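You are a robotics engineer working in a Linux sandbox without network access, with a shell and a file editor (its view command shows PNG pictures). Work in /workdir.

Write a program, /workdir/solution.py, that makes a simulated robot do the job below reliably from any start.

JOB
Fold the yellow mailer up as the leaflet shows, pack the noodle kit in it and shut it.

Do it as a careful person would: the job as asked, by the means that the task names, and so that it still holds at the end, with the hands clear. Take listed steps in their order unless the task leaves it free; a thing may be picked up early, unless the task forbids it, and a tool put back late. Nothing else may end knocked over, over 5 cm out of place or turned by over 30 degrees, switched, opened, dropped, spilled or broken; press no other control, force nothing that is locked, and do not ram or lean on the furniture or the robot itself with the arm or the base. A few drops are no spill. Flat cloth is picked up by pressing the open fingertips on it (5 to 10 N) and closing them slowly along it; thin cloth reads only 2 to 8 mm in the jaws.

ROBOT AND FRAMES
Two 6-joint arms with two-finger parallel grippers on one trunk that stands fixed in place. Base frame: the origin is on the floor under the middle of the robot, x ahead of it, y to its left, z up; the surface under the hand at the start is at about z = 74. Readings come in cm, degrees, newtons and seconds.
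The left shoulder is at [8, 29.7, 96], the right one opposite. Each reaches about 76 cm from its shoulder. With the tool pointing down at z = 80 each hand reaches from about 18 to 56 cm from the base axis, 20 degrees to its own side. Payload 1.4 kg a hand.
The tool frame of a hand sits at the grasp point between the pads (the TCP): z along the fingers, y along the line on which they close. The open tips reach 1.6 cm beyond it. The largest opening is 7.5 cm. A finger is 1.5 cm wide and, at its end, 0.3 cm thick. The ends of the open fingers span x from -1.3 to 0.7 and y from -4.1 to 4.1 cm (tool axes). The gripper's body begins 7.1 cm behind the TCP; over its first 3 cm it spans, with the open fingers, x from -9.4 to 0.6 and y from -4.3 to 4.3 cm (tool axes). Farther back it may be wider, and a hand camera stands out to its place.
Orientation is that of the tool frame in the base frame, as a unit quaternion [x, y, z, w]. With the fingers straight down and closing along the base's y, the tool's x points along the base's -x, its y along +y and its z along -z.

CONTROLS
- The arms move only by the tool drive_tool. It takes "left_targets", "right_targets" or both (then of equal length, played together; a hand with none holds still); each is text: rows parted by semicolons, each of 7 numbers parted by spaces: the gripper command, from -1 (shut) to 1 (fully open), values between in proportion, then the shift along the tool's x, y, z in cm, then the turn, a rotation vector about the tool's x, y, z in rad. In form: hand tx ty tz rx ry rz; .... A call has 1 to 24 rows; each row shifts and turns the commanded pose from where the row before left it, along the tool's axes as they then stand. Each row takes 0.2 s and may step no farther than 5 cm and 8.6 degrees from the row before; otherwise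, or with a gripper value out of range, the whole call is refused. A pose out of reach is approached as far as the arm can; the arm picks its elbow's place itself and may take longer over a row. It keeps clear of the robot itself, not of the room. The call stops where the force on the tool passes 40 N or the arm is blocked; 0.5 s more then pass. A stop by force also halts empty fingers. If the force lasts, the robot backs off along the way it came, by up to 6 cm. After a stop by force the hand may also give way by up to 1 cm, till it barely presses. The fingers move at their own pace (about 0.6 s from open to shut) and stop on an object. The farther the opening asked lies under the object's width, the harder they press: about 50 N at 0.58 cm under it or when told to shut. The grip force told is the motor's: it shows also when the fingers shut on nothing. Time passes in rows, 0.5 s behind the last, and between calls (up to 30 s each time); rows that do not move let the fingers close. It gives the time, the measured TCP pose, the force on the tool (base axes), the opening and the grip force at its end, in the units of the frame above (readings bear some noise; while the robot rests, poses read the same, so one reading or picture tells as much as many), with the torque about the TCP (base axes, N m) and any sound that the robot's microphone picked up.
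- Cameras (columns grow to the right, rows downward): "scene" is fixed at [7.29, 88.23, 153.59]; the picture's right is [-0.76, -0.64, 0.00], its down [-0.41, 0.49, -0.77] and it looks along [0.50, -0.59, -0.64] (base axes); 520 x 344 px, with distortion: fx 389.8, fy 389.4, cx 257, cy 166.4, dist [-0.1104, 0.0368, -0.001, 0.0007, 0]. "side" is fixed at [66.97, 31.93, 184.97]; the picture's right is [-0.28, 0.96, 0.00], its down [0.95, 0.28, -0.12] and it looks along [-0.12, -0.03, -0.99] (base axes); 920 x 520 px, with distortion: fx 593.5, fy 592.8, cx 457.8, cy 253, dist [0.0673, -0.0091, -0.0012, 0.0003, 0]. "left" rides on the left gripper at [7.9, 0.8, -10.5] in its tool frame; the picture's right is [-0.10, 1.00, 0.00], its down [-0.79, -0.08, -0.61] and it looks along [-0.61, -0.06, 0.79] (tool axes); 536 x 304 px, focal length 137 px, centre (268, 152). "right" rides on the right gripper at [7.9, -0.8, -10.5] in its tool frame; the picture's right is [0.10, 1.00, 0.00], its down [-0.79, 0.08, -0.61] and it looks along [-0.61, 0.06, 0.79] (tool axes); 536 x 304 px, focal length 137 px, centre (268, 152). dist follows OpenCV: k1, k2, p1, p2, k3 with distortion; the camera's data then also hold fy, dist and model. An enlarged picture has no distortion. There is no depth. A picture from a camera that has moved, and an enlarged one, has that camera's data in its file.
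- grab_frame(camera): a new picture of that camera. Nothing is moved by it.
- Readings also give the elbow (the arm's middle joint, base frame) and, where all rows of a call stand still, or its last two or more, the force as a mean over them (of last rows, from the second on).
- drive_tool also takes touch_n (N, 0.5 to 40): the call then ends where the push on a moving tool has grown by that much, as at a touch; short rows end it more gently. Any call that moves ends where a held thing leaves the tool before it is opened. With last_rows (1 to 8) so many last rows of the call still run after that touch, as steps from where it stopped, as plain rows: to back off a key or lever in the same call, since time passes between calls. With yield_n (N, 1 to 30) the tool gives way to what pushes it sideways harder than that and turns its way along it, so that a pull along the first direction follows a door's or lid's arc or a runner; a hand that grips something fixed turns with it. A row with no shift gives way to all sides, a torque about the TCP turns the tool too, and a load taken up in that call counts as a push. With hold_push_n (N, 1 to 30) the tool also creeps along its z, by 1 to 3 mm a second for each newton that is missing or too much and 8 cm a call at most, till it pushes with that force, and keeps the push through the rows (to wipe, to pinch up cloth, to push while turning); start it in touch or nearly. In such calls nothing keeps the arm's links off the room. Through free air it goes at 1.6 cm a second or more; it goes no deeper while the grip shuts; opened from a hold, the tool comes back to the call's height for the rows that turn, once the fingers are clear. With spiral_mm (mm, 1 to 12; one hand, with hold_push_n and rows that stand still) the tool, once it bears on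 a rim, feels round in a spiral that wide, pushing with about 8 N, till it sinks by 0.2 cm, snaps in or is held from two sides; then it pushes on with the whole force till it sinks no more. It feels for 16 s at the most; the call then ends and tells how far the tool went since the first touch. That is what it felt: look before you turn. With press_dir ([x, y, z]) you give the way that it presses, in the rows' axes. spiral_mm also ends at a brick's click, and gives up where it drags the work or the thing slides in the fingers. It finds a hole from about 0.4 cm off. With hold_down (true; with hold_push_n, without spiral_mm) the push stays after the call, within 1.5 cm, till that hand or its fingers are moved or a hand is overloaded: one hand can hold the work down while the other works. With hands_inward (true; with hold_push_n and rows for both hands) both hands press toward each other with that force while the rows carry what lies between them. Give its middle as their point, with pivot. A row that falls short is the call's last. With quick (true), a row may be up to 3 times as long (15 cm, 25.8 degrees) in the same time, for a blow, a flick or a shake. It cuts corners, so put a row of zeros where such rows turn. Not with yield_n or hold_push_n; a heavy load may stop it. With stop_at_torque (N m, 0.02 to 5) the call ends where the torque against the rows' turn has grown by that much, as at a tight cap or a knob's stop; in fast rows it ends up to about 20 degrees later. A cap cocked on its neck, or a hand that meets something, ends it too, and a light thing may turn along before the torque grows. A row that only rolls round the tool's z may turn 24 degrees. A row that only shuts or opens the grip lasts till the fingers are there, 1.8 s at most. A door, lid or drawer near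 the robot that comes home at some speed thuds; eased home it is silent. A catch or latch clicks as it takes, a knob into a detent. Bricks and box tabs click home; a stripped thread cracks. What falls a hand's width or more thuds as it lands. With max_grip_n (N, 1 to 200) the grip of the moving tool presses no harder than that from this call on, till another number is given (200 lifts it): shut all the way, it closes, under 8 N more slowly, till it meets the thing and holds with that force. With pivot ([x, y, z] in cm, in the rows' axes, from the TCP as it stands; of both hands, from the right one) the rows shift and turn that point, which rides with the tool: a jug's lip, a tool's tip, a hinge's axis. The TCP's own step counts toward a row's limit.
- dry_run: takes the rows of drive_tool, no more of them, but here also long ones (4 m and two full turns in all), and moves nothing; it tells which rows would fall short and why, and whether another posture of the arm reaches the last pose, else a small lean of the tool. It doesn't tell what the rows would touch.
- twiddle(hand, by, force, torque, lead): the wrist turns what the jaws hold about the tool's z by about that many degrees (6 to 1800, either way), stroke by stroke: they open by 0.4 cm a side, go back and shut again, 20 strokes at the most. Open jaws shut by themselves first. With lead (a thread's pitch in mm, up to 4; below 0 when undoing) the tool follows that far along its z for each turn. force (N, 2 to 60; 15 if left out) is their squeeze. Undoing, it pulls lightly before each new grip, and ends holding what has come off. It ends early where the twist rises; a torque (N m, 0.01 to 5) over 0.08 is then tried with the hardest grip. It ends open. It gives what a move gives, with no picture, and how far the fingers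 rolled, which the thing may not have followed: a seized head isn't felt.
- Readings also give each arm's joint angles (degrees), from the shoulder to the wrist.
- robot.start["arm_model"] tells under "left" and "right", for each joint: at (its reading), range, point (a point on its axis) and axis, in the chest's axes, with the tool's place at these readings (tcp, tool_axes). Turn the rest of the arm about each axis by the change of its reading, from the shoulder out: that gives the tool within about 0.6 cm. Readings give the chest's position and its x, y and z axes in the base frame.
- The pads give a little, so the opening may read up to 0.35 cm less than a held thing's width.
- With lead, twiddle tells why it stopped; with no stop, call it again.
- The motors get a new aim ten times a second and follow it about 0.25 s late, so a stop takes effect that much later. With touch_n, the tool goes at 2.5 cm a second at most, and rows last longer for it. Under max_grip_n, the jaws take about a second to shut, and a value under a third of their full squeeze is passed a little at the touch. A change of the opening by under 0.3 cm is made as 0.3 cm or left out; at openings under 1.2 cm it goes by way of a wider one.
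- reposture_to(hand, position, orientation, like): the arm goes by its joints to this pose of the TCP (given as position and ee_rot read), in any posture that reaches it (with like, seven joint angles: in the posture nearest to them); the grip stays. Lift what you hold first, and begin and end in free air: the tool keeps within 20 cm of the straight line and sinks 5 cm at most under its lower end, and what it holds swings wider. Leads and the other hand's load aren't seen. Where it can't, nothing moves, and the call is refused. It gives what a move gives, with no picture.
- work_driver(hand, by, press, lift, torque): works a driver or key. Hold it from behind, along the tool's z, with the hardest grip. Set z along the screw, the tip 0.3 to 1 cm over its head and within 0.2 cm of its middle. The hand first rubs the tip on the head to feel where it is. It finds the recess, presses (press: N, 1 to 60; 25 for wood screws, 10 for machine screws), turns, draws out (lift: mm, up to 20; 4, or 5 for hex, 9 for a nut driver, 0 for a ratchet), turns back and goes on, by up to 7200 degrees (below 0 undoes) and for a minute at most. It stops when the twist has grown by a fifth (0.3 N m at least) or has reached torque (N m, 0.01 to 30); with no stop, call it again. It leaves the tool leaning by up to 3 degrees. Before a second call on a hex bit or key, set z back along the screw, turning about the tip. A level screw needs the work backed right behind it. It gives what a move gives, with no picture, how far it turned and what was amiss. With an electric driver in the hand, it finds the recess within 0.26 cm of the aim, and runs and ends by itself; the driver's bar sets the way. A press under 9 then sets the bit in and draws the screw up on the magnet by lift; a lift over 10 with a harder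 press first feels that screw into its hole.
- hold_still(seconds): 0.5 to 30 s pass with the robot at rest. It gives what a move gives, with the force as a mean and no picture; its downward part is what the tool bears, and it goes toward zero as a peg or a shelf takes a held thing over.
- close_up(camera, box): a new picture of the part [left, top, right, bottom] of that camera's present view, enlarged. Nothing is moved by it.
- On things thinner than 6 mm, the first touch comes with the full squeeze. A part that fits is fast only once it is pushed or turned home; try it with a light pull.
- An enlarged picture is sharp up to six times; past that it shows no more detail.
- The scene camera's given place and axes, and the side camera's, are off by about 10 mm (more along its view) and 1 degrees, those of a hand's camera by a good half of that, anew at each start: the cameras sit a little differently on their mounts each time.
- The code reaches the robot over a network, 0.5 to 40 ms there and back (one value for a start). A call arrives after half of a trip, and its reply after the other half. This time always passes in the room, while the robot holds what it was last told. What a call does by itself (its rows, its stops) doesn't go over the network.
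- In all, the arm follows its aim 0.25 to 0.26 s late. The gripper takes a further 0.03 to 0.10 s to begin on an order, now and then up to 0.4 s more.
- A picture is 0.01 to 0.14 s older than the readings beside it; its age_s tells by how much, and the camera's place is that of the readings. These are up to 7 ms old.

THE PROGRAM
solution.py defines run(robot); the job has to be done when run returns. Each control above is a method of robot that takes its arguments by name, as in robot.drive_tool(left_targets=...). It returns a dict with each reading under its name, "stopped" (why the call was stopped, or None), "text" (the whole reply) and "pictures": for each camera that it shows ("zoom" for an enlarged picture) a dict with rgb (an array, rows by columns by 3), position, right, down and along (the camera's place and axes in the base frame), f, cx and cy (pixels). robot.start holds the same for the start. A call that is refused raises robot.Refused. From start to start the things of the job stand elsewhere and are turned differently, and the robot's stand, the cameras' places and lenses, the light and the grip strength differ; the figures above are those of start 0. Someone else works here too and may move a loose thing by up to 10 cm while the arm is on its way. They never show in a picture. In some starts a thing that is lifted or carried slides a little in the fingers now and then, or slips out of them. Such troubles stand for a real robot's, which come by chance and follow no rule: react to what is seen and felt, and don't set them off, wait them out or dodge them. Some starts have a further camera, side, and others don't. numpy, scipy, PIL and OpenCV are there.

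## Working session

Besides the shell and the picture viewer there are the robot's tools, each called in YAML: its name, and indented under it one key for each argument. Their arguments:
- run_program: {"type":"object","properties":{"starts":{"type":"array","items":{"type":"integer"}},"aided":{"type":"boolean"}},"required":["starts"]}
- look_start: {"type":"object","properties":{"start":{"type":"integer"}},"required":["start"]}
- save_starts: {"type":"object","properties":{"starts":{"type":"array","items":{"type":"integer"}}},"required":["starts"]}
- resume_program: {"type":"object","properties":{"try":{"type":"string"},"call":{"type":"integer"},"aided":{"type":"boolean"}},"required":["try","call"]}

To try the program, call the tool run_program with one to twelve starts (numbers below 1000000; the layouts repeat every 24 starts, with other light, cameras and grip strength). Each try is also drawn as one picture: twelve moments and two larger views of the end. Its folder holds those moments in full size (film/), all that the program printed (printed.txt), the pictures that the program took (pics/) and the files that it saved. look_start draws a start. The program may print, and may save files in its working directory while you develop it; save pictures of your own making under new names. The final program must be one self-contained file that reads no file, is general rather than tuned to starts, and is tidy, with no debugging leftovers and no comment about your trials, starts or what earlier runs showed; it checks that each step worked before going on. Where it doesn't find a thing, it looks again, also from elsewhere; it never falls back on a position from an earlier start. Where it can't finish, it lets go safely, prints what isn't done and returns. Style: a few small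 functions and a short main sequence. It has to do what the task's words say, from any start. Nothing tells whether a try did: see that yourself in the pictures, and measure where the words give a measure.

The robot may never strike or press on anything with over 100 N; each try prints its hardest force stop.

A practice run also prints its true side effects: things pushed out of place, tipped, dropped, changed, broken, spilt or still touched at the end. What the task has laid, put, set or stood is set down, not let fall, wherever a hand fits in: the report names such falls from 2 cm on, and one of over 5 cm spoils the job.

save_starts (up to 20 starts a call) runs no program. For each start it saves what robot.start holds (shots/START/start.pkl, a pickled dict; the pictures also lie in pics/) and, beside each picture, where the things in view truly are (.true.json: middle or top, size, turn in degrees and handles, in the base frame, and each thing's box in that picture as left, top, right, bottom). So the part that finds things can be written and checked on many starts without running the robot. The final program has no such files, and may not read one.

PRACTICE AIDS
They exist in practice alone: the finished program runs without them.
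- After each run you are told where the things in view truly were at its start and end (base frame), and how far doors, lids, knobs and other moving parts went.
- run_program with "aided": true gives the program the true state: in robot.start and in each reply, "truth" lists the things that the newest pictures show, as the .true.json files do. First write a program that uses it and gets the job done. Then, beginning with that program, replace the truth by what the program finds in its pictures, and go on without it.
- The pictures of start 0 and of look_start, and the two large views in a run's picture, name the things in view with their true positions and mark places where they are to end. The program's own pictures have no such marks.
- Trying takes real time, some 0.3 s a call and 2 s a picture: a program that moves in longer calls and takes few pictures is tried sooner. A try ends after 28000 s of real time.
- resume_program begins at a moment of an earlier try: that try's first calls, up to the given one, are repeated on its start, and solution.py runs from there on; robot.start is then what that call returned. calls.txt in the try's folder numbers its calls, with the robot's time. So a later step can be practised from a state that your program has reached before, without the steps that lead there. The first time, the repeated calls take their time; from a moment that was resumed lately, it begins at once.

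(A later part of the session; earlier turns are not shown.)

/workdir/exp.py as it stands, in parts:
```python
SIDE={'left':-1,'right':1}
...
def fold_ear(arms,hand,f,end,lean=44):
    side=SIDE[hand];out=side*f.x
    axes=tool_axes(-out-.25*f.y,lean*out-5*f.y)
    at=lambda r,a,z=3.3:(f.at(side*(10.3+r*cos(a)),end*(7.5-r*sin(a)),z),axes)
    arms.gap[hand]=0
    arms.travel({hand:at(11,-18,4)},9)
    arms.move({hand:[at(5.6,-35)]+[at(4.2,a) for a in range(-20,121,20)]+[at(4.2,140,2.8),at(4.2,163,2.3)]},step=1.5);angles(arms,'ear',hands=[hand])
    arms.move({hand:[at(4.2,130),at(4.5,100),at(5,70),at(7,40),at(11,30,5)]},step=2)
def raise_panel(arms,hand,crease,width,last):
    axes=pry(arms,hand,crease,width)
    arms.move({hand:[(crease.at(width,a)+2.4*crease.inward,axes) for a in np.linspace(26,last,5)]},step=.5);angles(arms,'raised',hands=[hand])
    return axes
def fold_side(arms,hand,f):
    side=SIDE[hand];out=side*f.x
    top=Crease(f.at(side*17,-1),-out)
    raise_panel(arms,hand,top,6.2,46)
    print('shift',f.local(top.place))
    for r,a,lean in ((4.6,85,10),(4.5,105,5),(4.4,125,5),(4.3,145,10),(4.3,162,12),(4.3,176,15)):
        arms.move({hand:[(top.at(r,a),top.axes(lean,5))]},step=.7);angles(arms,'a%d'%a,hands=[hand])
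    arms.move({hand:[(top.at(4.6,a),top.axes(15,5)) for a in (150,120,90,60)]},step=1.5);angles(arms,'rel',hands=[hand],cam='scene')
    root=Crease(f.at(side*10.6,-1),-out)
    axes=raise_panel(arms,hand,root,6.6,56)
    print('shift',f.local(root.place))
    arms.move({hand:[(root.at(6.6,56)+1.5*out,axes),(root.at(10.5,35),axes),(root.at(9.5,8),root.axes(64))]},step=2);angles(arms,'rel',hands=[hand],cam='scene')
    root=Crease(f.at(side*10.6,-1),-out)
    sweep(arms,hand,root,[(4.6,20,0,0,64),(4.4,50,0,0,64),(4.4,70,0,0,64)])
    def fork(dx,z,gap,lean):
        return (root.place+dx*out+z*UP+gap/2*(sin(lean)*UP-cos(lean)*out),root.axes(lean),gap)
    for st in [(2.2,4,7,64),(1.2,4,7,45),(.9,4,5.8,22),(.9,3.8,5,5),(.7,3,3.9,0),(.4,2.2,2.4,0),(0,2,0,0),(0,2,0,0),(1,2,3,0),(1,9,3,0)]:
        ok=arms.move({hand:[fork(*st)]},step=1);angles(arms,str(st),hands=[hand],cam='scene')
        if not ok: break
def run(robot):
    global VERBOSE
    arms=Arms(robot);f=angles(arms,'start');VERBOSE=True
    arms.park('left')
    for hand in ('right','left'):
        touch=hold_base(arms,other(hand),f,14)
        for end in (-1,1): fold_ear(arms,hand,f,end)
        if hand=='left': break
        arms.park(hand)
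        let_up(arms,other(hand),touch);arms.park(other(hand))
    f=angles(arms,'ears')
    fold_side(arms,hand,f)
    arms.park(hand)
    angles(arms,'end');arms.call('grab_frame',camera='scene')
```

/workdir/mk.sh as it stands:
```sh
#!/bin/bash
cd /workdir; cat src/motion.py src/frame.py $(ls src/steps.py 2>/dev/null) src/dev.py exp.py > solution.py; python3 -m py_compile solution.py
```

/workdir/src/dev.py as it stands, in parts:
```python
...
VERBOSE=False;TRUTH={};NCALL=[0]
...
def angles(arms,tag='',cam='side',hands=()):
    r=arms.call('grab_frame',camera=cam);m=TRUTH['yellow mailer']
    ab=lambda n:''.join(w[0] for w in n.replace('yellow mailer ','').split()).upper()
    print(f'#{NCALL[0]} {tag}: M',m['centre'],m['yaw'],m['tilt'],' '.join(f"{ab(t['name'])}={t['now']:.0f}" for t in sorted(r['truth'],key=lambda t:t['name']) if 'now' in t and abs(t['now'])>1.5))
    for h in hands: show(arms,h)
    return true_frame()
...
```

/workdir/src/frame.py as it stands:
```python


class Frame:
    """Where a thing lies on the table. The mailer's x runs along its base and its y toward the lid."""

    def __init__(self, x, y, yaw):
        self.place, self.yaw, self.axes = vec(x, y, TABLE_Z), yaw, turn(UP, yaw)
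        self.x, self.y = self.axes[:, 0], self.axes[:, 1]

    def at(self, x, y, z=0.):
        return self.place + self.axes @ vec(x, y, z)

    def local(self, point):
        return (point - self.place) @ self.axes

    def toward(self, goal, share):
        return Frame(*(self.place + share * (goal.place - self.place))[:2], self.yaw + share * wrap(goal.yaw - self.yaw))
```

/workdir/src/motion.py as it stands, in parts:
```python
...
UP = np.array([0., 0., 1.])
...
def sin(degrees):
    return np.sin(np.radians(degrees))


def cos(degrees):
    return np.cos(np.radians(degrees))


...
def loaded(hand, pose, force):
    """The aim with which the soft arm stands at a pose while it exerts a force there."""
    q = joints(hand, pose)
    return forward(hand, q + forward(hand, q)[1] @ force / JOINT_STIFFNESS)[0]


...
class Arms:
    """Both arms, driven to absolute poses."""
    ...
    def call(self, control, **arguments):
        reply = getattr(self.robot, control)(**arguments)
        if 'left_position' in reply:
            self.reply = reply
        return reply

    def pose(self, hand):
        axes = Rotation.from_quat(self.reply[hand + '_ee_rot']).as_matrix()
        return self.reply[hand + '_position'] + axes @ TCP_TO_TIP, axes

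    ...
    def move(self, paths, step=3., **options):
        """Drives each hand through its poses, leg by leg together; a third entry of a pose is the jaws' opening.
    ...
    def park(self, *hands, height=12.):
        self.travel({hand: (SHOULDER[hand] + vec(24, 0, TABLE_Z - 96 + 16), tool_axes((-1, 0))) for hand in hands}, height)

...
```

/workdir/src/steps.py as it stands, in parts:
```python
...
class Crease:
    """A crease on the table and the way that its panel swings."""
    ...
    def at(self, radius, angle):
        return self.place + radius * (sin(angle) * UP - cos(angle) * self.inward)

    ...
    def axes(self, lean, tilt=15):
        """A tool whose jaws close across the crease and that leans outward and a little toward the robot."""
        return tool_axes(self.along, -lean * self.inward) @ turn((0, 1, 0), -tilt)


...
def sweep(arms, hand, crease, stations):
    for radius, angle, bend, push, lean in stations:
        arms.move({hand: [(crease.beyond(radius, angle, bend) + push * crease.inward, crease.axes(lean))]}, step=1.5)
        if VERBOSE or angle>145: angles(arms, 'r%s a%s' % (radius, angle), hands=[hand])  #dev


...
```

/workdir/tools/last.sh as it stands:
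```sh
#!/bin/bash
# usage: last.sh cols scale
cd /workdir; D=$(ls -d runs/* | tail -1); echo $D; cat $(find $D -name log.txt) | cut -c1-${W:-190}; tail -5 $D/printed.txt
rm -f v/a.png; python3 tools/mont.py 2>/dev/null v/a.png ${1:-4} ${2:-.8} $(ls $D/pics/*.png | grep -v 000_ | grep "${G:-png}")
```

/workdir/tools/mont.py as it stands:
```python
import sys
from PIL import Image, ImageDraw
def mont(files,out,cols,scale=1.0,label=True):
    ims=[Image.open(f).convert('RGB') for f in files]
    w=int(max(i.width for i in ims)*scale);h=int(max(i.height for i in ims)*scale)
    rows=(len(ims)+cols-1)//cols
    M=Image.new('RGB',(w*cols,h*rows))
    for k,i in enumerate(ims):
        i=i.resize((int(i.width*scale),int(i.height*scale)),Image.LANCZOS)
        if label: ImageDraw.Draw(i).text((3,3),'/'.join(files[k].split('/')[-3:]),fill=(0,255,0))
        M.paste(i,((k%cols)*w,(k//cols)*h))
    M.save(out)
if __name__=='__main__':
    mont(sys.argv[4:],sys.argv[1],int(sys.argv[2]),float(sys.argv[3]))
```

resume_program:
  try: "runs/039_start10"
  call: 145
  aided: true

```text
start 10: the program crashed; ended at 294 s after 105 calls; force stops 1, the hardest at 40 N; side effects: kit is still touched; picture: runs/043_start10/film.png
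truly, at the start (base frame, cm): yellow mailer middle [37.1, 2.7, 74.1], turned -106.0 degrees; noodle kit middle [67.0, -23.2, 75.9], turned 130.0 degrees; yellow mailer inside top [37.5, 2.6, 74.2], turned -106.0 degrees; yellow mailer right inner wall middle [31.6, -16.9, 74.1], turned to 0.0 degrees (shut 90.0, open 0.0); yellow mailer right wall top middle [32.5, -13.7, 74.1], turned to 0.0 degrees (shut 90.0, open 0.0); yellow mailer right back ear middle [42.7, -12.7, 74.1], turned to 0.0 degrees (shut 90.0, open 0.0); yellow mailer right outer wall middle [33.4, -10.5, 74.1], turned to 0.0 degrees (shut 90.0, open 0.0); yellow mailer left front ear middle [31.5, 18.1, 74.1], turned to -0.0 degrees (shut 90.0, open 0.0); yellow mailer front wall middle [27.8, 5.3, 74.1], turned to 0.0 degrees (shut 90.0, open 0.0); yellow mailer left outer wall middle [40.8, 15.9, 74.1], turned to 0.0 degrees (shut 90.0, open 0.0); yellow mailer left wall top middle [41.7, 19.1, 74.1], turned to 0.0 degrees (shut 90.0, open 0.0); yellow mailer right lid wing middle [52.6, -14.3, 74.1], turned to 0.0 degrees (shut 90.0, open 0.0); yellow mailer left inner wall middle [42.6, 22.3, 74.1], turned to 0.0 degrees (shut 90.0, open 0.0); yellow mailer right front ear middle [24.3, -7.5, 74.1], turned to -0.0 degrees (shut 90.0, open 0.0); yellow mailer left back ear middle [49.9, 12.9, 74.1], turned to 0.0 degrees (shut 90.0, open 0.0); yellow mailer back wall middle [46.4, 0.1, 74.1], turned to -0.0 degrees (shut 90.0, open 0.0)
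truly, at the end (base frame, cm): yellow mailer middle [44.2, 2.0, 74.1], turned -88.0 degrees; noodle kit middle [67.0, -23.2, 75.9], turned 130.0 degrees; yellow mailer inside top [44.6, 2.0, 74.2], turned -88.0 degrees; yellow mailer left outer wall middle [43.8, 15.7, 74.1], turned to 0.0 degrees (shut 90.0, open 0.0); yellow mailer left wall top middle [43.7, 19.0, 74.1], turned to 0.3 degrees (shut 90.0, open 0.0); yellow mailer left front ear middle [39.0, 12.4, 77.9], turned to 84.9 degrees (shut 90.0, open 0.0); yellow mailer front wall middle [36.5, 1.8, 77.0], turned to 69.0 degrees (shut 90.0, open 0.0); yellow mailer left inner wall middle [43.6, 22.2, 74.8], turned to 13.3 degrees (shut 90.0, open 0.0); yellow mailer left back ear middle [50.0, 12.6, 78.3], turned to 87.8 degrees (shut 90.0, open 0.0); yellow mailer right front ear middle [39.7, -8.9, 77.9], turned to 81.7 degrees (shut 90.0, open 0.0); yellow mailer back wall middle [52.8, 2.3, 76.5], turned to 51.5 degrees (shut 90.0, open 0.0); yellow mailer right back ear middle [50.7, -8.3, 78.2], turned to 86.6 degrees (shut 90.0, open 0.0); yellow mailer right outer wall middle [44.7, -11.7, 74.1], turned to 0.2 degrees (shut 90.0, open 0.0); yellow mailer right wall top middle [44.8, -15.0, 74.1], turned to -0.2 degrees (shut 90.0, open 0.0); yellow mailer left lid wing middle [57.2, 14.5, 85.0], turned to -1.3 degrees (shut 90.0, open 0.0); yellow mailer lid middle [57.5, 2.4, 84.8], turned to 13.1 degrees (shut 90.0, open 0.0)
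truly, parts that move: yellow mailer right inner wall turns from 90 (shut) to 0 (open) degrees: 0 at the start, -0.1 to 0.1 on the way, -0.1 at the end; yellow mailer right wall top turns from 90 (shut) to 0 (open) degrees: 0 at the start, -0.2 to 0 on the way, -0.2 at the end; yellow mailer right back ear turns from 90 (shut) to 0 (open) degrees: 0 at the start, -0.7 to 172 on the way, 86.6 at the end; yellow mailer right outer wall turns from 90 (shut) to 0 (open) degrees: 0 at the start, 0 to 0.5 on the way, 0.2 at the end; yellow mailer left front ear turns from 90 (shut) to 0 (open) degrees: -0 at the start, -9.2 to 167.8 on the way, 84.9 at the end; yellow mailer front wall turns from 90 (shut) to 0 (open) degrees: 0 at the start, 0 to 74.3 on the way, 69 at the end; yellow mailer left outer wall turns from 90 (shut) to 0 (open) degrees: 0 at the start, -0.1 to 0.3 on the way, 0 at the end; yellow mailer left wall top turns from 90 (shut) to 0 (open) degrees: 0 at the start, -5 to 13.4 on the way, 0.3 at the end
Traceback (most recent call last):
  File "solution.py", line 408, in run
    fold_side(arms,hand,f)
    ~~~~~~~~~^^^^^^^^^^^^^
  File "solution.py", line 387, in fold_side
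    axes=raise_panel(arms,hand,root,6.6,56)
  File "solution.py", line 375, in raise_panel
    axes=pry(arms,hand,crease,width)
  File "solution.py", line 285, in pry
    raise Trouble('a flat panel would not come up')
<run_path>.Trouble: a flat panel would not come up
```

```bash
cd /workdir; G=scene tools/last.sh 4 .8 | sed 's/M \[[^]]*\]//'
```

```text
runs/043_start10
#1 start:  -89.0 0 BW=67 FW=74 LFE=-9 L=16 RFE=-9
#10 ear:  -89.0 0 BW=67 FW=71 LFE=-9 L=16 RFE=163
       r tip [ 6.3  -6.17  2.26] aim [ 6.28 -6.27  2.3 ] F [1.54 2.07 2.4 ] w 0.0
#14 ear:  -89.0 0 BW=57 FW=71 LFE=-9 L=13 RBE=172 RFE=83
       r tip [6.37 5.94 2.44] aim [6.28 6.27 2.3 ] F [ 0.27 -1.8   1.6 ] w 0.0
#25 ear:  -89.0 0 BW=57 FW=69 LFE=168 L=13 RBE=88 RFE=83
       l tip [-6.32 -6.23  2.39] aim [-6.28 -6.27  2.3 ] F [-0.47  1.71 -1.1 ] w 0.0
#29 ear:  -89.0 0 BW=53 FW=69 LBE=172 LFE=85 L=13 RBE=88 RFE=83
       l tip [-6.17  6.11  2.56] aim [-6.28  6.27  2.3 ] F [-0.16 -3.4   0.3 ] w 0.0
#31 ears:  -89.0 0 BW=54 FW=69 LBE=88 LFE=85 L=13 RBE=88 RFE=83
      pre l tip [-22.65  -1.12  -0.29] aim [-19.97  -0.9   -0.78] F [-10.13  -1.62   5.3 ] w 0.0
#41 pried:  -89.0 0 BW=54 FW=69 LBE=88 LFE=85 LIW=10 LWT=10 L=13 RBE=88 RFE=83
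       l tip [-22.26  -1.06   1.98] aim [-19.67  -0.9    1.82] F [-7.5   0.33  2.3 ] w 0.0
#43 raised:  -89.0 0 BW=54 FW=69 LBE=88 LFE=85 LIW=35 LWT=13 L=13 RBE=88 RFE=83
       l tip [-20.57  -1.08   4.45] aim [-18.29  -0.9    4.28] F [-5.18  1.09  3.8 ] w 0.0
shift [-16.39  -1.    -0.18]
#45 a85:  -89.0 0 BW=54 FW=69 LBE=88 LFE=85 LIW=46 LWT=4 L=13 RBE=88 RFE=83
       l tip [-20.44  -1.08   4.47] aim [-16.79  -0.9    4.41] F [-10.58   1.28  10.5 ] w 0.0
#47 a105:  -89.0 0 BW=54 FW=69 LBE=88 LFE=85 LIW=60 L=13 RBE=88 RFE=83
       l tip [-19.36  -1.14   4.88] aim [-15.22  -0.9    4.17] F [-11.79   0.61  16.9 ] w 0.0
#49 a125:  -89.0 0 BW=54 FW=69 LBE=88 LFE=85 LIW=57 L=13 RBE=88 RFE=83
       l tip [-19.57  -1.19   4.52] aim [-13.86  -0.9    3.43] F [-16.25   2.78  22.2 ] w 0.0
  !#50 stopped in row 3 (right hand): the force on the tool passed its limit at 40 N (the readings are from after the stop); the commanded pose is now the measured one
#51 a145:  -88.0 0 BW=54 FW=69 LBE=87 LFE=85 LIW=28 L=13 RBE=87 RFE=82
       l tip [-22.44  -1.22   3.69] aim [-22.44  -1.22   3.69] F [-0.94 -1.27 -0.2 ] w 0.0
#53 a162:  -88.0 0 BW=54 FW=69 LBE=87 LFE=85 LIW=28 L=13 RBE=87 RFE=82
       l tip [-12.93  -0.26   1.59] aim [-13.81  -0.63   1.15] F [-0.1 -0.1  1.5] w 0.0
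#55 a176:  -88.0 0 BW=54 FW=69 LBE=87 LFE=85 LIW=28 L=13 RBE=87 RFE=82
       l tip [-12.63  -0.15   0.72] aim [-13.61  -0.64   0.12] F [ 0.48 -0.52  0.9 ] w 0.0
#57 rel:  -88.0 0 BW=54 FW=69 LBE=87 LFE=85 LIW=28 L=13 RBE=87 RFE=82
       l tip [-19.38  -0.31   3.82] aim [-20.2   -0.52   3.81] F [ 0.5  -0.12 -0.1 ] w 0.0
      pre l tip [-15.97  -0.57   0.05] aim [-15.48  -0.6   -0.59] F [-4.05 -1.36  5.1 ] w 0.0
#67 pried:  -88.0 0 BW=54 FW=69 LBE=87 LFE=85 LIW=15 L=13 RBE=87 RFE=82
       l tip [-14.43  -0.18   2.14] aim [-15.2   -0.61   2.01] F [-0.49  0.22 -0.2 ] w 0.0
      pre l tip [-15.64  -0.4    0.31] aim [-15.08  -0.51  -0.27] F [-2.21 -0.22  5.  ] w 0.0
#75 pried:  -88.0 0 BW=54 FW=69 LBE=87 LFE=85 LIW=14 L=13 RBE=87 RFE=82
       l tip [-13.92  -0.03   2.41] aim [-14.7   -0.52   2.33] F [ 0.99 -0.33 -0.1 ] w 0.0
      pre l tip [-15.31  -0.38  -0.02] aim [-15.38  -0.51  -0.66] F [-2.05 -1.53  2.5 ] w 0.0
#86 pried:  -88.0 0 BW=52 FW=69 LBE=88 LFE=85 LIW=14 L=13 RBE=87 RFE=82
       l tip [-14.29  -0.07   2.03] aim [-15.1   -0.51   1.94] F [ 0.15  1.5  -0.4 ] w 0.0
      pre l tip [-16.23  -0.24   0.31] aim [-14.98  -0.51  -0.19] F [-5.53 -0.71  8.9 ] w 0.0
#94 pried:  -88.0 0 BW=52 FW=69 LBE=88 LFE=85 LIW=13 L=13 RBE=87 RFE=82
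       l tip [-13.94   0.08   2.59] aim [-14.7   -0.52   2.41] F [-0.31 -0.39 -1.  ] w 0.0
      pre l tip [-14.81  -0.42   0.14] aim [-14.38  -0.52  -0.5 ] F [-3.56 -1.58  3.8 ] w 0.0
#105 pried:  -88.0 0 BW=52 FW=69 LBE=88 LFE=85 LIW=13 L=13 RBE=87 RFE=82
       l tip [-13.24  -0.03   2.24] aim [-14.1   -0.53   2.1 ] F [-0.1 -0.1 -1.2] w 0.0
  File "solution.py", line 375, in raise_panel
    axes=pry(arms,hand,crease,width)
  File "solution.py", line 285, in pry
    raise Trouble('a flat panel would not come up')
<run_path>.Trouble: a flat panel would not come up
```

```bash
cd /workdir; python3 - <<'E'
s=open('exp.py').read()
s=s.replace('''    raise_panel(arms,hand,top,6.2,46)
''','''    axes=raise_panel(arms,hand,top,6.2,58)
    for r,a,push in ((6.1,68,2.3),(5.9,78,2),(5.6,90,1)):
        arms.move({hand:[(top.at(r,a)+push*top.inward,axes)]},step=.5);angles(arms,'a%d'%a,hands=[hand])
''').replace("((4.6,85,10),(4.5,105,5),(4.4,125,5),","((4.9,110,0),(4.5,128,5),")
s=s.replace("at(4.2,163,2.3)","at(4.2,156-4*end,1.9)").replace("at(4.2,140,2.8)","at(4.2,136,2.7)")
s=s.replace("    f=angles(arms,'ears')","    arms.park(hand);f=angles(arms,'ears')")
open('exp.py','w').write(s)
E
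./mk.sh
```

```text
(no output)
```

resume_program:
  try: "runs/039_start10"
  call: 145
  aided: true

```text
start 10: the program ran to its end; ended at 275 s after 107 calls; force stops 1, the hardest at 47 N; side effects: kit is still touched; kit left side is still touched; kit left roll is still touched; kit left inner is still touched; picture: runs/044_start10/film.png
truly, at the start (base frame, cm): yellow mailer middle [37.1, 2.7, 74.1], turned -106.0 degrees; noodle kit middle [67.0, -23.2, 75.9], turned 130.0 degrees; yellow mailer inside top [37.5, 2.6, 74.2], turned -106.0 degrees; yellow mailer right inner wall middle [31.6, -16.9, 74.1], turned to 0.0 degrees (shut 90.0, open 0.0); yellow mailer right wall top middle [32.5, -13.7, 74.1], turned to 0.0 degrees (shut 90.0, open 0.0); yellow mailer right back ear middle [42.7, -12.7, 74.1], turned to 0.0 degrees (shut 90.0, open 0.0); yellow mailer right outer wall middle [33.4, -10.5, 74.1], turned to 0.0 degrees (shut 90.0, open 0.0); yellow mailer left front ear middle [31.5, 18.1, 74.1], turned to -0.0 degrees (shut 90.0, open 0.0); yellow mailer front wall middle [27.8, 5.3, 74.1], turned to 0.0 degrees (shut 90.0, open 0.0); yellow mailer left outer wall middle [40.8, 15.9, 74.1], turned to 0.0 degrees (shut 90.0, open 0.0); yellow mailer left wall top middle [41.7, 19.1, 74.1], turned to 0.0 degrees (shut 90.0, open 0.0); yellow mailer right lid wing middle [52.6, -14.3, 74.1], turned to 0.0 degrees (shut 90.0, open 0.0); yellow mailer left inner wall middle [42.6, 22.3, 74.1], turned to 0.0 degrees (shut 90.0, open 0.0); yellow mailer right front ear middle [24.3, -7.5, 74.1], turned to -0.0 degrees (shut 90.0, open 0.0); yellow mailer left back ear middle [49.9, 12.9, 74.1], turned to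 0.0 degrees (shut 90.0, open 0.0); yellow mailer back wall middle [46.4, 0.1, 74.1], turned to -0.0 degrees (shut 90.0, open 0.0)
truly, at the end (base frame, cm): yellow mailer middle [44.3, 3.8, 76.1], turned -88.0 degrees; noodle kit middle [67.0, -23.2, 75.9], turned 130.0 degrees; yellow mailer inside top [44.7, 3.8, 76.2], turned -88.0 degrees; yellow mailer left inner wall middle [44.0, 11.6, 84.7], turned to 104.7 degrees (shut 90.0, open 0.0); yellow mailer left wall top middle [43.9, 14.6, 84.6], turned to -10.2 degrees (shut 90.0, open 0.0); yellow mailer left outer wall middle [43.9, 14.4, 81.2], turned to 75.4 degrees (shut 90.0, open 0.0); yellow mailer left front ear middle [39.3, 13.3, 81.7], turned to 84.7 degrees (shut 90.0, open 0.0); yellow mailer front wall middle [36.8, 3.0, 79.0], turned to 73.2 degrees (shut 90.0, open 0.0); yellow mailer left back ear middle [49.7, 12.7, 81.9], turned to 103.6 degrees (shut 90.0, open 0.0); yellow mailer right front ear middle [40.0, -7.9, 77.6], turned to 77.0 degrees (shut 90.0, open 0.0); yellow mailer back wall middle [52.5, 3.5, 78.7], turned to 58.7 degrees (shut 90.0, open 0.0); yellow mailer right back ear middle [50.3, -7.4, 78.0], turned to 82.1 degrees (shut 90.0, open 0.0); yellow mailer right outer wall middle [44.7, -9.7, 74.1], turned to 11.1 degrees (shut 90.0, open 0.0); yellow mailer left lid wing middle [55.5, 13.8, 90.0], turned to 1.1 degrees (shut 90.0, open 0.0); yellow mailer right wall top middle [44.8, -13.0, 74.1], turned to 0.3 degrees (shut 90.0, open 0.0); yellow mailer lid middle [55.9, 1.9, 87.5], turned to 15.8 degrees (shut 90.0, open 0.0)
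truly, parts that move: yellow mailer right inner wall turns from 90 (shut) to 0 (open) degrees: 0 at the start, -0.1 to 0.2 on the way, 0.2 at the end; yellow mailer right wall top turns from 90 (shut) to 0 (open) degrees: 0 at the start, -0.2 to 0.3 on the way, 0.3 at the end; yellow mailer right back ear turns from 90 (shut) to 0 (open) degrees: 0 at the start, -0.7 to 162.9 on the way, 82.1 at the end; yellow mailer right outer wall turns from 90 (shut) to 0 (open) degrees: 0 at the start, 0 to 11.1 on the way, 11.1 at the end; yellow mailer left front ear turns from 90 (shut) to 0 (open) degrees: -0 at the start, -9.2 to 159.2 on the way, 84.7 at the end; yellow mailer front wall turns from 90 (shut) to 0 (open) degrees: 0 at the start, 0 to 75 on the way, 73.2 at the end; yellow mailer left outer wall turns from 90 (shut) to 0 (open) degrees: 0 at the start, -0.1 to 95.4 on the way, 75.4 at the end; yellow mailer left wall top turns from 90 (shut) to 0 (open) degrees: 0 at the start, -16.4 to 24.1 on the way, -10.2 at the end
```

```bash
cd /workdir; G=scene tools/last.sh 4 .8 | sed 's/M \[[^]]*\]//'
```

```text
runs/044_start10
#1 start:  -89.0 0 BW=67 FW=74 LFE=-9 L=16 RFE=-9
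#10 ear:  -89.0 0 BW=67 FW=71 LFE=-9 L=16 RFE=150
       r tip [ 6.54 -5.35  2.12] aim [ 6.35 -6.06  1.9 ] F [ 6.23  1.69 11.4 ] w 0.0
#14 ear:  -89.0 0 BW=63 FW=70 LFE=-9 L=12 RBE=163 RFE=78
       r tip [6.54 5.21 2.16] aim [6.59 5.53 1.9 ] F [ 2.66 -2.25  4.6 ] w 0.0
#26 ear:  -89.0 0 BW=63 FW=71 LFE=159 L=12 RBE=83 RFE=77
       l tip [-6.45 -5.43  2.26] aim [-6.35 -5.96  1.9 ] F [-3.95  2.67  5.2 ] w 0.0
#30 ear:  -89.0 0 BW=64 FW=70 LBE=166 LFE=82 L=12 RBE=83 RFE=77
       l tip [-6.64  5.48  2.2 ] aim [-6.59  5.63  1.9 ] F [-2.57 -3.76  6.2 ] w 0.0
#33 ears:  -89.0 0 BW=64 FW=70 LBE=84 LFE=82 L=12 RBE=83 RFE=77
      pre l tip [-22.7   -1.17  -0.29] aim [-19.97  -1.    -0.77] F [-8.91 -0.24  6.9 ] w 0.0
#43 pried:  -89.0 0 BW=64 FW=70 LBE=84 LFE=82 LIW=10 LWT=10 L=12 RBE=83 RFE=77
       l tip [-22.28  -1.11   1.95] aim [-19.67  -1.     1.83] F [-6.58  1.22  1.3 ] w 0.0
#45 raised:  -89.0 0 BW=64 FW=70 LBE=84 LFE=82 LIW=57 LWT=8 L=12 RBE=83 RFE=77
       l tip [-19.19  -1.16   5.36] aim [-17.3   -1.     5.09] F [-4.2  -0.23  5.9 ] w 0.0
#47 a68:  -89.0 0 BW=64 FW=70 LBE=84 LFE=82 LIW=77 LWT=9 L=12 RBE=83 RFE=77
       l tip [-17.33  -1.17   5.61] aim [-16.4   -1.     5.49] F [-1.01 -0.78  2.7 ] w 0.0
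#49 a78:  -89.0 0 BW=64 FW=70 LBE=84 LFE=82 LIW=86 LWT=10 L=12 RBE=83 RFE=77
       l tip [-16.12  -1.21   5.72] aim [-15.64  -1.     5.61] F [-1.64 -2.07  0.8 ] w 0.0
#51 a90:  -89.0 0 BW=64 FW=70 LBE=84 LFE=82 LIW=90 LWT=10 L=12 RBE=83 RFE=77
       l tip [-15.76  -1.18   5.56] aim [-15.42  -1.     5.43] F [-0.72 -1.19  0.9 ] w 0.0
shift [-16.42  -1.    -0.17]
#53 a110:  -89.0 0 BW=64 FW=70 LBE=84 LFE=82 LIW=102 LWT=9 L=12 RBE=83 RFE=77
       l tip [-15.05  -1.11   4.43] aim [-14.74  -1.     4.44] F [-0.48  1.21 -0.2 ] w 0.0
#55 a128:  -89.0 0 BW=64 FW=70 LBE=84 LFE=82 LIW=121 LWT=9 L=12 RBE=83 RFE=77
       l tip [-14.03  -1.1    3.59] aim [-13.64  -1.     3.38] F [-0.63 -1.59  0.8 ] w 0.0
#57 a145:  -89.0 0 BW=64 FW=70 LBE=84 LFE=82 LIW=144 LWT=9 L=12 RBE=83 RFE=77
       l tip [-13.08  -1.04   2.37] aim [-12.89  -1.     2.3 ] F [-0.32 -0.89  0.9 ] w 0.0
#59 a162:  -89.0 0 BW=64 FW=70 LBE=84 LFE=82 LIW=156 LWT=14 L=12 RBE=83 RFE=77
       l tip [-12.52  -1.08   1.27] aim [-12.33  -1.     1.16] F [-1.22 -1.38  2.1 ] w 0.0
#61 a176:  -89.0 0 BW=64 FW=70 LBE=84 LFE=82 LIW=156 LWT=24 L=12 RBE=83 RFE=77
       l tip [-12.34  -1.15   0.54] aim [-12.13  -1.     0.13] F [-3.15  2.66 12.2 ] w 0.0
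#63 rel:  -89.0 0 BW=64 FW=70 LBE=84 LFE=82 LIW=84 LWT=9 L=12 RBE=83 RFE=77
       l tip [-18.69  -0.92   3.89] aim [-18.72  -1.     3.82] F [-0.78  1.11 -1.3 ] w 0.0
  !#72  the left forearm leant on something, up to 6 N
      pre l tip [-16.61  -0.51  -0.28] aim [-13.97  -1.    -0.78] F [-6.87  1.82  7.7 ] w 0.0
#74 pried:  -89.0 0 BW=54 FW=70 LBE=84 LFE=82 LIW=105 LOW=18 LWT=12 L=16 RBE=83 RFE=77
       l tip [-16.15  -0.46   1.76] aim [-13.69  -1.     1.82] F [-6.47  1.81  2.  ] w 0.0
#76 raised:  -89.0 0 BW=54 FW=70 LBE=86 LFE=82 LIW=81 LOW=63 LWT=9 L=16 RBE=83 RFE=77
       l tip [-12.8   -0.55   5.57] aim [-11.16  -1.     5.29] F [-4.87  1.49  6.  ] w 0.0
shift [-9.87 -1.   -0.18]
#78 rel:  -89.0 0 BW=54 FW=70 LBE=84 LFE=82 LIW=81 LOW=27 LWT=9 L=16 RBE=83 RFE=77
       l tip [-19.18  -0.98   1.21] aim [-19.27  -1.     1.14] F [-1.28  1.42 -0.3 ] w 0.0
#80 r4.6 a20:  -89.0 0 BW=54 FW=70 LBE=84 LFE=82 LIW=81 LOW=27 LWT=9 L=16 RBE=83 RFE=77
       l tip [-14.83  -1.01   1.63] aim [-14.92  -1.     1.57] F [-0.49  0.81 -1.4 ] w 0.0
#82 r4.4 a50:  -89.0 0 BW=54 FW=70 LBE=84 LFE=82 LIW=81 LOW=45 LWT=9 L=16 RBE=83 RFE=77
       l tip [-13.37  -1.09   3.17] aim [-13.43  -1.     3.37] F [-1.59  0.73 -1.4 ] w 0.0
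#84 r4.4 a70:  -89.0 0 BW=54 FW=70 LBE=90 LFE=82 LIW=80 LOW=69 LWT=8 L=16 RBE=83 RFE=77
       l tip [-12.14  -1.05   3.82] aim [-12.1   -1.     4.13] F [-2.49  0.84 -0.8 ] w 0.0
#86 (2.2, 4, 7, 64):  -89.0 0 BW=56 FW=70 LBE=84 LFE=82 LIW=82 LOW=55 LWT=9 L=16 RBE=83 RFE=77
       l tip [-11.3   -0.95   7.  ] aim [-11.27  -1.     7.15] F [ 0.22  1.   -0.9 ] w 6.98
#88 (1.2, 4, 7, 45):  -89.0 0 BW=56 FW=70 LBE=84 LFE=82 LIW=83 LOW=62 LWT=8 L=16 RBE=83 RFE=77
       l tip [-9.35 -0.97  6.24] aim [-9.33 -1.    6.47] F [-0.39  0.71 -1.4 ] w 6.98
#90 (0.9, 4, 5.8, 22):  -89.0 0 BW=57 FW=70 LBE=103 LFE=87 LIW=106 LOW=78 LWT=-16 L=16 RBE=83 RFE=77
       l tip [-7.9  -0.69  5.76] aim [-8.81 -1.    5.09] F [-0.02 -1.4   4.1 ] w 6.33
#92 (0.9, 3.8, 5, 5):  -89.0 0 BW=63 FW=73 LBE=127 LFE=113 LIW=100 LOW=92 LWT=-10 L=16 RBE=83 RFE=77
       l tip [-6.76 -0.67  4.9 ] aim [-9.01 -1.    4.02] F [ 2.98 -1.15  6.1 ] w 6.34
#94 (0.7, 3, 3.9, 0):  -89.0 0 BW=66 FW=75 LBE=134 LFE=120 LIW=100 LOW=95 LWT=-10 L=16 RBE=83 RFE=77
       l tip [-6.53 -0.71  4.44] aim [-9.35 -1.    3.  ] F [ 4.88 -0.99 20.8 ] w 6.33
#96 (0.4, 2.2, 2.4, 0):  -89.0 0 BW=65 FW=75 LBE=134 LFE=119 LIW=101 LOW=95 LWT=-11 L=16 RBE=83 RFE=77
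       l tip [-6.91 -1.01  3.75] aim [-9.8 -1.   2.2] F [ 7.43 -4.03 30.9 ] w 6.29
#98 (0, 2, 0, 0):  -89.0 0 BW=64 FW=74 LBE=130 LFE=116 LIW=102 LOW=93 LWT=-11 L=16 RBE=83 RFE=77
       l tip [-7.16 -1.    3.79] aim [-10.6  -1.    2. ] F [ 7.49 -6.43 33.5 ] w 6.26
#100 (0, 2, 0, 0):  -89.0 0 BW=64 FW=75 LBE=130 LFE=115 LIW=105 LOW=92 LWT=-13 L=16 RBE=83 RFE=77
       l tip [-7.21 -1.    3.8 ] aim [-10.6  -1.    2. ] F [ 6.78 -6.82 34.6 ] w 6.21
#102 (1, 2, 3, 0):  -89.0 0 BW=64 FW=75 LBE=132 LFE=116 LIW=105 LOW=92 LWT=-14 L=16 RBE=83 RFE=77
       l tip [-7.09 -1.03  3.73] aim [-10.1  -1.    2. ] F [ 5.39 -6.59 32.4 ] w 6.2
#104 (1, 9, 3, 0):  -89.0 8 BW=58 FW=74 LBE=110 LFE=86 LIW=104 LOW=79 LWT=-10 L=16 RBE=82 RFE=77 ROW=8
       l tip [-7.17 -0.6   8.45] aim [-9.8  -0.91  9.  ] F [  6.04   2.09 -14.9 ] w 6.0
  !#105 stopped in row 2 (right hand): the force on the tool passed its limit at 47 N (the readings are from after the stop); the commanded pose is now the measured one
#106 end:  -88.0 11 BW=59 FW=73 LBE=104 LFE=85 LIW=105 LOW=75 LWT=-10 L=16 RBE=82 RFE=77 ROW=11
```

```bash
cd /workdir; python3 - <<'E'
s=open('exp.py').read()
a=s.index("def run")
s=s[:a]+'''def roll_over(arms,hand,f):
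    side=SIDE[hand];out=side*f.x
    root=Crease(f.at(side*10.6,-2),-out)
    sweep(arms,hand,root,[(4.6,20,0,0,64),(4.4,50,0,0,64),(4.4,75,0,0,64)])
    def fork(dx,z,gap,lean):
        return (root.place+dx*out+z*UP+gap/2*(sin(lean)*UP-cos(lean)*out),root.axes(lean),gap)
    for st in [(1.3,4.2,5.3,64),(.7,4.2,5,48),(.7,4.2,4.1,28),(.7,4,3.6,10),(.7,3.4,2.9,0),(.6,2.7,2,0),(.5,2.2,1.2,0),(0,2,0,0),(0,2,0,0),(0,1.3,0,0),(1,1.3,3,0),(1,1.3,3,0),(1,9,3,0)]:
        ok=arms.move({hand:[fork(*st)]},step=1,max_grip_n=15);angles(arms,str(st),hands=[hand],cam='scene')
        if not ok: break
def run(robot):
    global VERBOSE
    arms=Arms(robot);f=angles(arms,'start');VERBOSE=True
    p=arms.pose('right');arms.move({'right':[loaded('right',p,-12*UP)]})
    hand='left'
    roll_over(arms,hand,f)
    arms.park(hand)
    angles(arms,'end');arms.call('grab_frame',camera='scene')
'''
open('exp.py','w').write(s)
E
./mk.sh; sed -n 222,224p runs/044_start10/calls.txt
```

```text
222 257.6 s drive_tool
223 257.6 s grab_frame
224 258.8 s drive_tool
```

resume_program:
  try: "runs/044_start10"
  call: 223
  aided: true

```text
start 10: the program ran to its end; ended at 271 s after 21 calls; force stops 1, the hardest at 47 N; side effects: kit is still touched; picture: runs/045_start10/film.png
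truly, at the start (base frame, cm): yellow mailer middle [37.1, 2.7, 74.1], turned -106.0 degrees; noodle kit middle [67.0, -23.2, 75.9], turned 130.0 degrees; yellow mailer inside top [37.5, 2.6, 74.2], turned -106.0 degrees; yellow mailer right inner wall middle [31.6, -16.9, 74.1], turned to 0.0 degrees (shut 90.0, open 0.0); yellow mailer right wall top middle [32.5, -13.7, 74.1], turned to 0.0 degrees (shut 90.0, open 0.0); yellow mailer right back ear middle [42.7, -12.7, 74.1], turned to 0.0 degrees (shut 90.0, open 0.0); yellow mailer right outer wall middle [33.4, -10.5, 74.1], turned to 0.0 degrees (shut 90.0, open 0.0); yellow mailer left front ear middle [31.5, 18.1, 74.1], turned to -0.0 degrees (shut 90.0, open 0.0); yellow mailer front wall middle [27.8, 5.3, 74.1], turned to 0.0 degrees (shut 90.0, open 0.0); yellow mailer left outer wall middle [40.8, 15.9, 74.1], turned to 0.0 degrees (shut 90.0, open 0.0); yellow mailer left wall top middle [41.7, 19.1, 74.1], turned to 0.0 degrees (shut 90.0, open 0.0); yellow mailer right lid wing middle [52.6, -14.3, 74.1], turned to 0.0 degrees (shut 90.0, open 0.0); yellow mailer left inner wall middle [42.6, 22.3, 74.1], turned to 0.0 degrees (shut 90.0, open 0.0); yellow mailer right front ear middle [24.3, -7.5, 74.1], turned to -0.0 degrees (shut 90.0, open 0.0); yellow mailer left back ear middle [49.9, 12.9, 74.1], turned to 0.0 degrees (shut 90.0, open 0.0); yellow mailer back wall middle [46.4, 0.1, 74.1], turned to -0.0 degrees (shut 90.0, open 0.0)
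truly, at the end (base frame, cm): yellow mailer middle [44.3, 3.4, 74.1], turned -89.0 degrees; noodle kit middle [67.0, -23.2, 75.9], turned 130.0 degrees; yellow mailer inside top [44.7, 3.4, 74.2], turned -89.0 degrees; yellow mailer front wall middle [36.7, 3.2, 77.0], turned to 70.9 degrees (shut 90.0, open 0.0); yellow mailer right front ear middle [39.7, -7.7, 77.8], turned to 77.4 degrees (shut 90.0, open 0.0); yellow mailer back wall middle [52.3, 3.6, 76.9], turned to 63.2 degrees (shut 90.0, open 0.0); yellow mailer right back ear middle [49.8, -7.2, 78.1], turned to 82.6 degrees (shut 90.0, open 0.0); yellow mailer right outer wall middle [44.6, -10.3, 74.1], turned to 0.0 degrees (shut 90.0, open 0.0); yellow mailer left front ear middle [39.3, 14.1, 77.8], turned to 81.5 degrees (shut 90.0, open 0.0); yellow mailer right wall top middle [44.7, -13.6, 74.1], turned to -0.2 degrees (shut 90.0, open 0.0); yellow mailer left back ear middle [49.4, 14.1, 78.1], turned to 84.3 degrees (shut 90.0, open 0.0); yellow mailer left outer wall middle [44.0, 15.8, 76.6], turned to 53.7 degrees (shut 90.0, open 0.0); yellow mailer lid middle [54.9, 3.6, 86.0], turned to 15.6 degrees (shut 90.0, open 0.0); yellow mailer left inner wall middle [44.0, 15.7, 81.6], turned to 74.3 degrees (shut 90.0, open 0.0); yellow mailer left wall top middle [44.0, 17.8, 79.3], turned to 7.7 degrees (shut 90.0, open 0.0); yellow mailer right inner wall middle [44.7, -16.9, 74.1], turned to 0.2 degrees (shut 90.0, open 0.0)
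truly, parts that move: yellow mailer right inner wall turns from 90 (shut) to 0 (open) degrees: 0 at the start, -0.1 to 0.2 on the way, 0.2 at the end; yellow mailer right wall top turns from 90 (shut) to 0 (open) degrees: 0 at the start, -0.2 to 0 on the way, -0.2 at the end; yellow mailer right back ear turns from 90 (shut) to 0 (open) degrees: 0 at the start, -0.7 to 162.9 on the way, 82.6 at the end; yellow mailer right outer wall turns from 90 (shut) to 0 (open) degrees: 0 at the start, 0 to 0.5 on the way, 0 at the end; yellow mailer left front ear turns from 90 (shut) to 0 (open) degrees: -0 at the start, -9.2 to 159.2 on the way, 81.5 at the end; yellow mailer front wall turns from 90 (shut) to 0 (open) degrees: 0 at the start, 0 to 74.3 on the way, 70.9 at the end; yellow mailer left outer wall turns from 90 (shut) to 0 (open) degrees: 0 at the start, -0.1 to 106.4 on the way, 53.7 at the end; yellow mailer left wall top turns from 90 (shut) to 0 (open) degrees: 0 at the start, -0.2 to 24.1 on the way, 7.7 at the end
```

```bash
cd /workdir; G=scene tools/last.sh 4 .8 | sed 's/M \[[^]]*\]//'
```

```text
runs/045_start10
#1 start:  -89.0 0 BW=54 FW=70 LBE=84 LFE=82 LIW=81 LOW=27 LWT=9 L=16 RBE=83 RFE=77
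#4 r4.6 a20:  -89.0 0 BW=54 FW=70 LBE=84 LFE=82 LIW=81 LOW=27 LWT=9 L=16 RBE=83 RFE=77
       l tip [-14.87  -2.12   1.42] aim [-14.92  -2.     1.57] F [-0.57  1.71 -1.2 ] w 0.0
#6 r4.4 a50:  -89.0 0 BW=54 FW=70 LBE=84 LFE=82 LIW=81 LOW=44 LWT=9 L=16 RBE=83 RFE=77
       l tip [-13.53  -2.11   3.12] aim [-13.43  -2.     3.37] F [-1.08  1.12 -1.9 ] w 0.0
#8 r4.4 a75:  -89.0 0 BW=54 FW=70 LBE=92 LFE=82 LIW=79 LOW=71 LWT=8 L=16 RBE=83 RFE=77
       l tip [-12.    -2.08   3.93] aim [-11.74  -2.     4.25] F [-2.59  0.85 -1.  ] w 0.0
#10 (1.3, 4.2, 5.3, 64):  -89.0 0 BW=56 FW=70 LBE=93 LFE=85 LIW=74 LOW=77 LWT=8 L=16 RBE=83 RFE=77
       l tip [-10.84  -1.98   6.42] aim [-10.74  -2.     6.58] F [-0.73 -1.49  1.3 ] w 5.29
#12 (0.7, 4.2, 5, 48):  -89.0 0 BW=58 FW=71 LBE=106 LFE=93 LIW=74 LOW=87 LWT=8 L=16 RBE=83 RFE=77
       l tip [-9.45 -1.68  6.56] aim [-9.63 -2.    6.06] F [-0.28  0.91  1.6 ] w 5.0
#14 (0.7, 4.2, 4.1, 28):  -89.0 0 BW=61 FW=73 LBE=122 LFE=112 LIW=71 LOW=97 LWT=9 L=16 RBE=83 RFE=77
       l tip [-8.09 -1.44  6.61] aim [-9.49 -2.    5.16] F [-2.4  -0.06 10.1 ] w 4.21
#16 (0.7, 4, 3.6, 10):  -89.0 0 BW=63 FW=74 LBE=127 LFE=117 LIW=64 LOW=98 LWT=18 L=16 RBE=83 RFE=77
       l tip [-7.61 -1.7   6.11] aim [-9.53 -2.    4.31] F [-5.05 -2.71 28.6 ] w 3.7
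  !#17 stopped in row 2 (left hand): the force on the tool passed its limit at 47 N (the readings are from after the stop); the commanded pose is now the measured one
#18 (0.7, 3.4, 2.9, 0):  -89.0 0 BW=64 FW=73 LBE=135 LFE=136 LIW=67 LOW=106 LWT=6 L=16 RBE=83 RFE=77
       l tip [-6.54 -1.37  6.91] aim [-6.54 -1.37  6.91] F [ 0.29 -0.61 15.5 ] w 3.16
#20 end:  -89.0 0 BW=63 FW=71 LBE=84 LFE=82 LIW=74 LOW=54 LWT=8 L=16 RBE=83 RFE=77
```

```bash
cd /workdir; cp exp.py tools/exp_side.py; cat > exp.py <<'E'
def run(robot):
    global VERBOSE
    arms=Arms(robot);f=angles(arms,'start')
    p=arms.pose('left');arms.move({'left':[loaded('left',(f.at(-2.5,1.5,p[0][2]-74),p[1]),-12*UP)]})
    c = Crease(f.at(3, -5.9), f.y)
    def go(*a): arms.move({'right':[(c.at(4.5,x),c.axes(40)) for x in a]},step=1.5)
    go(100,115,128);angles(arms,'in',hands=['right'])
    go(110,90,70,50);angles(arms,'out')
    go(70,100,115,128);angles(arms,'in',hands=['right'])
    for i in range(2): arms.call('hold_still',seconds=30);angles(arms,'held',hands=['right'])
    go(110,90,70,50);angles(arms,'out')
    arms.call('hold_still',seconds=10);angles(arms,'waited')
    for i in range(3):
        go(70,100,115,128);angles(arms,'in')
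        go(110,90,70,50);angles(arms,'out')
E
./mk.sh; sed -n 127,129p runs/039_start10/calls.txt
```

```text
127 125.4 s drive_tool
128 125.5 s grab_frame
129 126.4 s drive_tool
```

resume_program:
  try: "runs/039_start10"
  call: 128
  aided: true

```text
start 10: the program ran to its end; ended at 217 s after 28 calls; force stops 1, the hardest at 51 N; side effects: kit is still touched; picture: runs/046_start10/film.png
truly, at the start (base frame, cm): yellow mailer middle [37.1, 2.7, 74.1], turned -106.0 degrees; noodle kit middle [67.0, -23.2, 75.9], turned 130.0 degrees; yellow mailer inside top [37.5, 2.6, 74.2], turned -106.0 degrees; yellow mailer right inner wall middle [31.6, -16.9, 74.1], turned to 0.0 degrees (shut 90.0, open 0.0); yellow mailer right wall top middle [32.5, -13.7, 74.1], turned to 0.0 degrees (shut 90.0, open 0.0); yellow mailer right back ear middle [42.7, -12.7, 74.1], turned to 0.0 degrees (shut 90.0, open 0.0); yellow mailer right outer wall middle [33.4, -10.5, 74.1], turned to 0.0 degrees (shut 90.0, open 0.0); yellow mailer left front ear middle [31.5, 18.1, 74.1], turned to -0.0 degrees (shut 90.0, open 0.0); yellow mailer front wall middle [27.8, 5.3, 74.1], turned to 0.0 degrees (shut 90.0, open 0.0); yellow mailer left outer wall middle [40.8, 15.9, 74.1], turned to 0.0 degrees (shut 90.0, open 0.0); yellow mailer left wall top middle [41.7, 19.1, 74.1], turned to 0.0 degrees (shut 90.0, open 0.0); yellow mailer right lid wing middle [52.6, -14.3, 74.1], turned to 0.0 degrees (shut 90.0, open 0.0); yellow mailer left inner wall middle [42.6, 22.3, 74.1], turned to 0.0 degrees (shut 90.0, open 0.0); yellow mailer right front ear middle [24.3, -7.5, 74.1], turned to -0.0 degrees (shut 90.0, open 0.0); yellow mailer left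 back ear middle [49.9, 12.9, 74.1], turned to 0.0 degrees (shut 90.0, open 0.0); yellow mailer back wall middle [46.4, 0.1, 74.1], turned to -0.0 degrees (shut 90.0, open 0.0)
truly, at the end (base frame, cm): yellow mailer middle [40.1, 0.1, 74.1], turned -9.0 degrees; noodle kit middle [67.0, -23.2, 75.9], turned 130.0 degrees; yellow mailer inside top [40.1, 0.5, 74.2], turned -9.0 degrees; yellow mailer front wall middle [38.9, -6.9, 77.1], turned to 80.0 degrees (shut 90.0, open 0.0); yellow mailer back wall middle [41.3, 7.7, 77.0], turned to 70.3 degrees (shut 90.0, open 0.0); yellow mailer left outer wall middle [26.5, 2.3, 74.1], turned to 0.0 degrees (shut 90.0, open 0.0); yellow mailer right front ear middle [52.1, -9.0, 77.0], turned to 0.1 degrees (shut 90.0, open 0.0); yellow mailer left back ear middle [28.2, 9.8, 76.9], turned to -0.9 degrees (shut 90.0, open 0.0); yellow mailer lid middle [41.5, 9.0, 86.4], turned to 16.6 degrees (shut 90.0, open 0.0); yellow mailer left front ear middle [25.8, -4.8, 77.0], turned to 0.0 degrees (shut 90.0, open 0.0); yellow mailer left wall top middle [23.3, 2.8, 74.1], turned to 0.2 degrees (shut 90.0, open 0.0); yellow mailer left lid wing middle [29.6, 11.0, 86.7], turned to 0.4 degrees (shut 90.0, open 0.0); yellow mailer right outer wall middle [53.6, -2.1, 74.1], turned to 0.0 degrees (shut 90.0, open 0.0); yellow mailer right back ear middle [54.4, 5.5, 76.9], turned to -0.8 degrees (shut 90.0, open 0.0); yellow mailer left inner wall middle [20.0, 3.4, 74.1], turned to -0.1 degrees (shut 90.0, open 0.0); yellow mailer right wall top middle [56.9, -2.6, 74.1], turned to -0.0 degrees (shut 90.0, open 0.0)
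truly, parts that move: yellow mailer right inner wall turns from 90 (shut) to 0 (open) degrees: 0 at the start, 0 to 0 on the way, 0 at the end; yellow mailer right wall top turns from 90 (shut) to 0 (open) degrees: 0 at the start, 0 to 0 on the way, -0 at the end; yellow mailer right back ear turns from 90 (shut) to 0 (open) degrees: 0 at the start, -0.9 to 0 on the way, -0.8 at the end; yellow mailer right outer wall turns from 90 (shut) to 0 (open) degrees: 0 at the start, 0 to 0.1 on the way, 0 at the end; yellow mailer left front ear turns from 90 (shut) to 0 (open) degrees: -0 at the start, -0 to -0 on the way, 0 at the end; yellow mailer front wall turns from 90 (shut) to 0 (open) degrees: 0 at the start, 0 to 135.3 on the way, 80 at the end; yellow mailer left outer wall turns from 90 (shut) to 0 (open) degrees: 0 at the start, 0 to 0 on the way, 0 at the end; yellow mailer left wall top turns from 90 (shut) to 0 (open) degrees: 0 at the start, 0 to 0.3 on the way, 0.2 at the end
```

```bash
cd /workdir; G=scene tools/last.sh 4 .8 | sed 's/M \[[^]]*\]//'
```

```text
runs/046_start10
#1 start:  -10.0 0 BW=72 FW=92 L=17
  !#2 stopped in row 1 (left hand): the force on the tool passed its limit at 51 N (the readings are from after the stop); the commanded pose is now the measured one
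#4 in:  -9.0 0 BW=70 FW=133 L=17
       r tip [ 3.06 -4.28  2.95] aim [ 2.78 -3.41  3.55] F [ 0.98 -4.91  0.7 ] w 0.0
#6 out:  -9.0 0 BW=70 FW=65 L=17
#8 in:  -9.0 0 BW=70 FW=133 L=17
       r tip [ 2.63 -3.89  3.39] aim [ 2.78 -3.41  3.55] F [-1.89 -3.44  2.6 ] w 0.0
#10 held:  -9.0 0 BW=70 FW=134 L=17
       r tip [ 2.66 -3.8   3.37] aim [ 2.78 -3.41  3.55] F [ 0.28 -1.78  1.1 ] w 0.0
#12 held:  -9.0 0 BW=70 FW=134 L=17
       r tip [ 2.58 -3.8   3.38] aim [ 2.68 -3.43  3.55] F [-0.12 -1.13  1.6 ] w 0.0
#14 out:  -9.0 0 BW=70 FW=80 L=17
#16 waited:  -9.0 0 BW=70 FW=80 L=17
#18 in:  -9.0 0 BW=70 FW=135 L=17
#20 out:  -9.0 0 BW=70 FW=80 L=17
#22 in:  -9.0 0 BW=70 FW=134 L=17
#24 out:  -9.0 0 BW=70 FW=80 L=17
#26 in:  -9.0 0 BW=70 FW=135 L=17
#28 out:  -9.0 0 BW=70 FW=80 L=17
```

```bash
cd /workdir; cat > exp.py <<'E'
def run(robot):
    global VERBOSE
    arms=Arms(robot);f=angles(arms,'start')
    c = Crease(f.at(3, -5.9), f.y)
    def go(*a): arms.move({'right':[(c.at(4.5,x),c.axes(40)) for x in a]},step=1.5)
    for t in (0,2,4,8,16,30,90):
        go(70,100,115,128,138);
        while t>0: arms.call('hold_still',seconds=min(t,30));t-=30
        angles(arms,'in %.0f'%arms.reply['time'],hands=['right'])
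        go(110,90,70,50);angles(arms,'out')
E
./mk.sh
```

```text
(no output)
```

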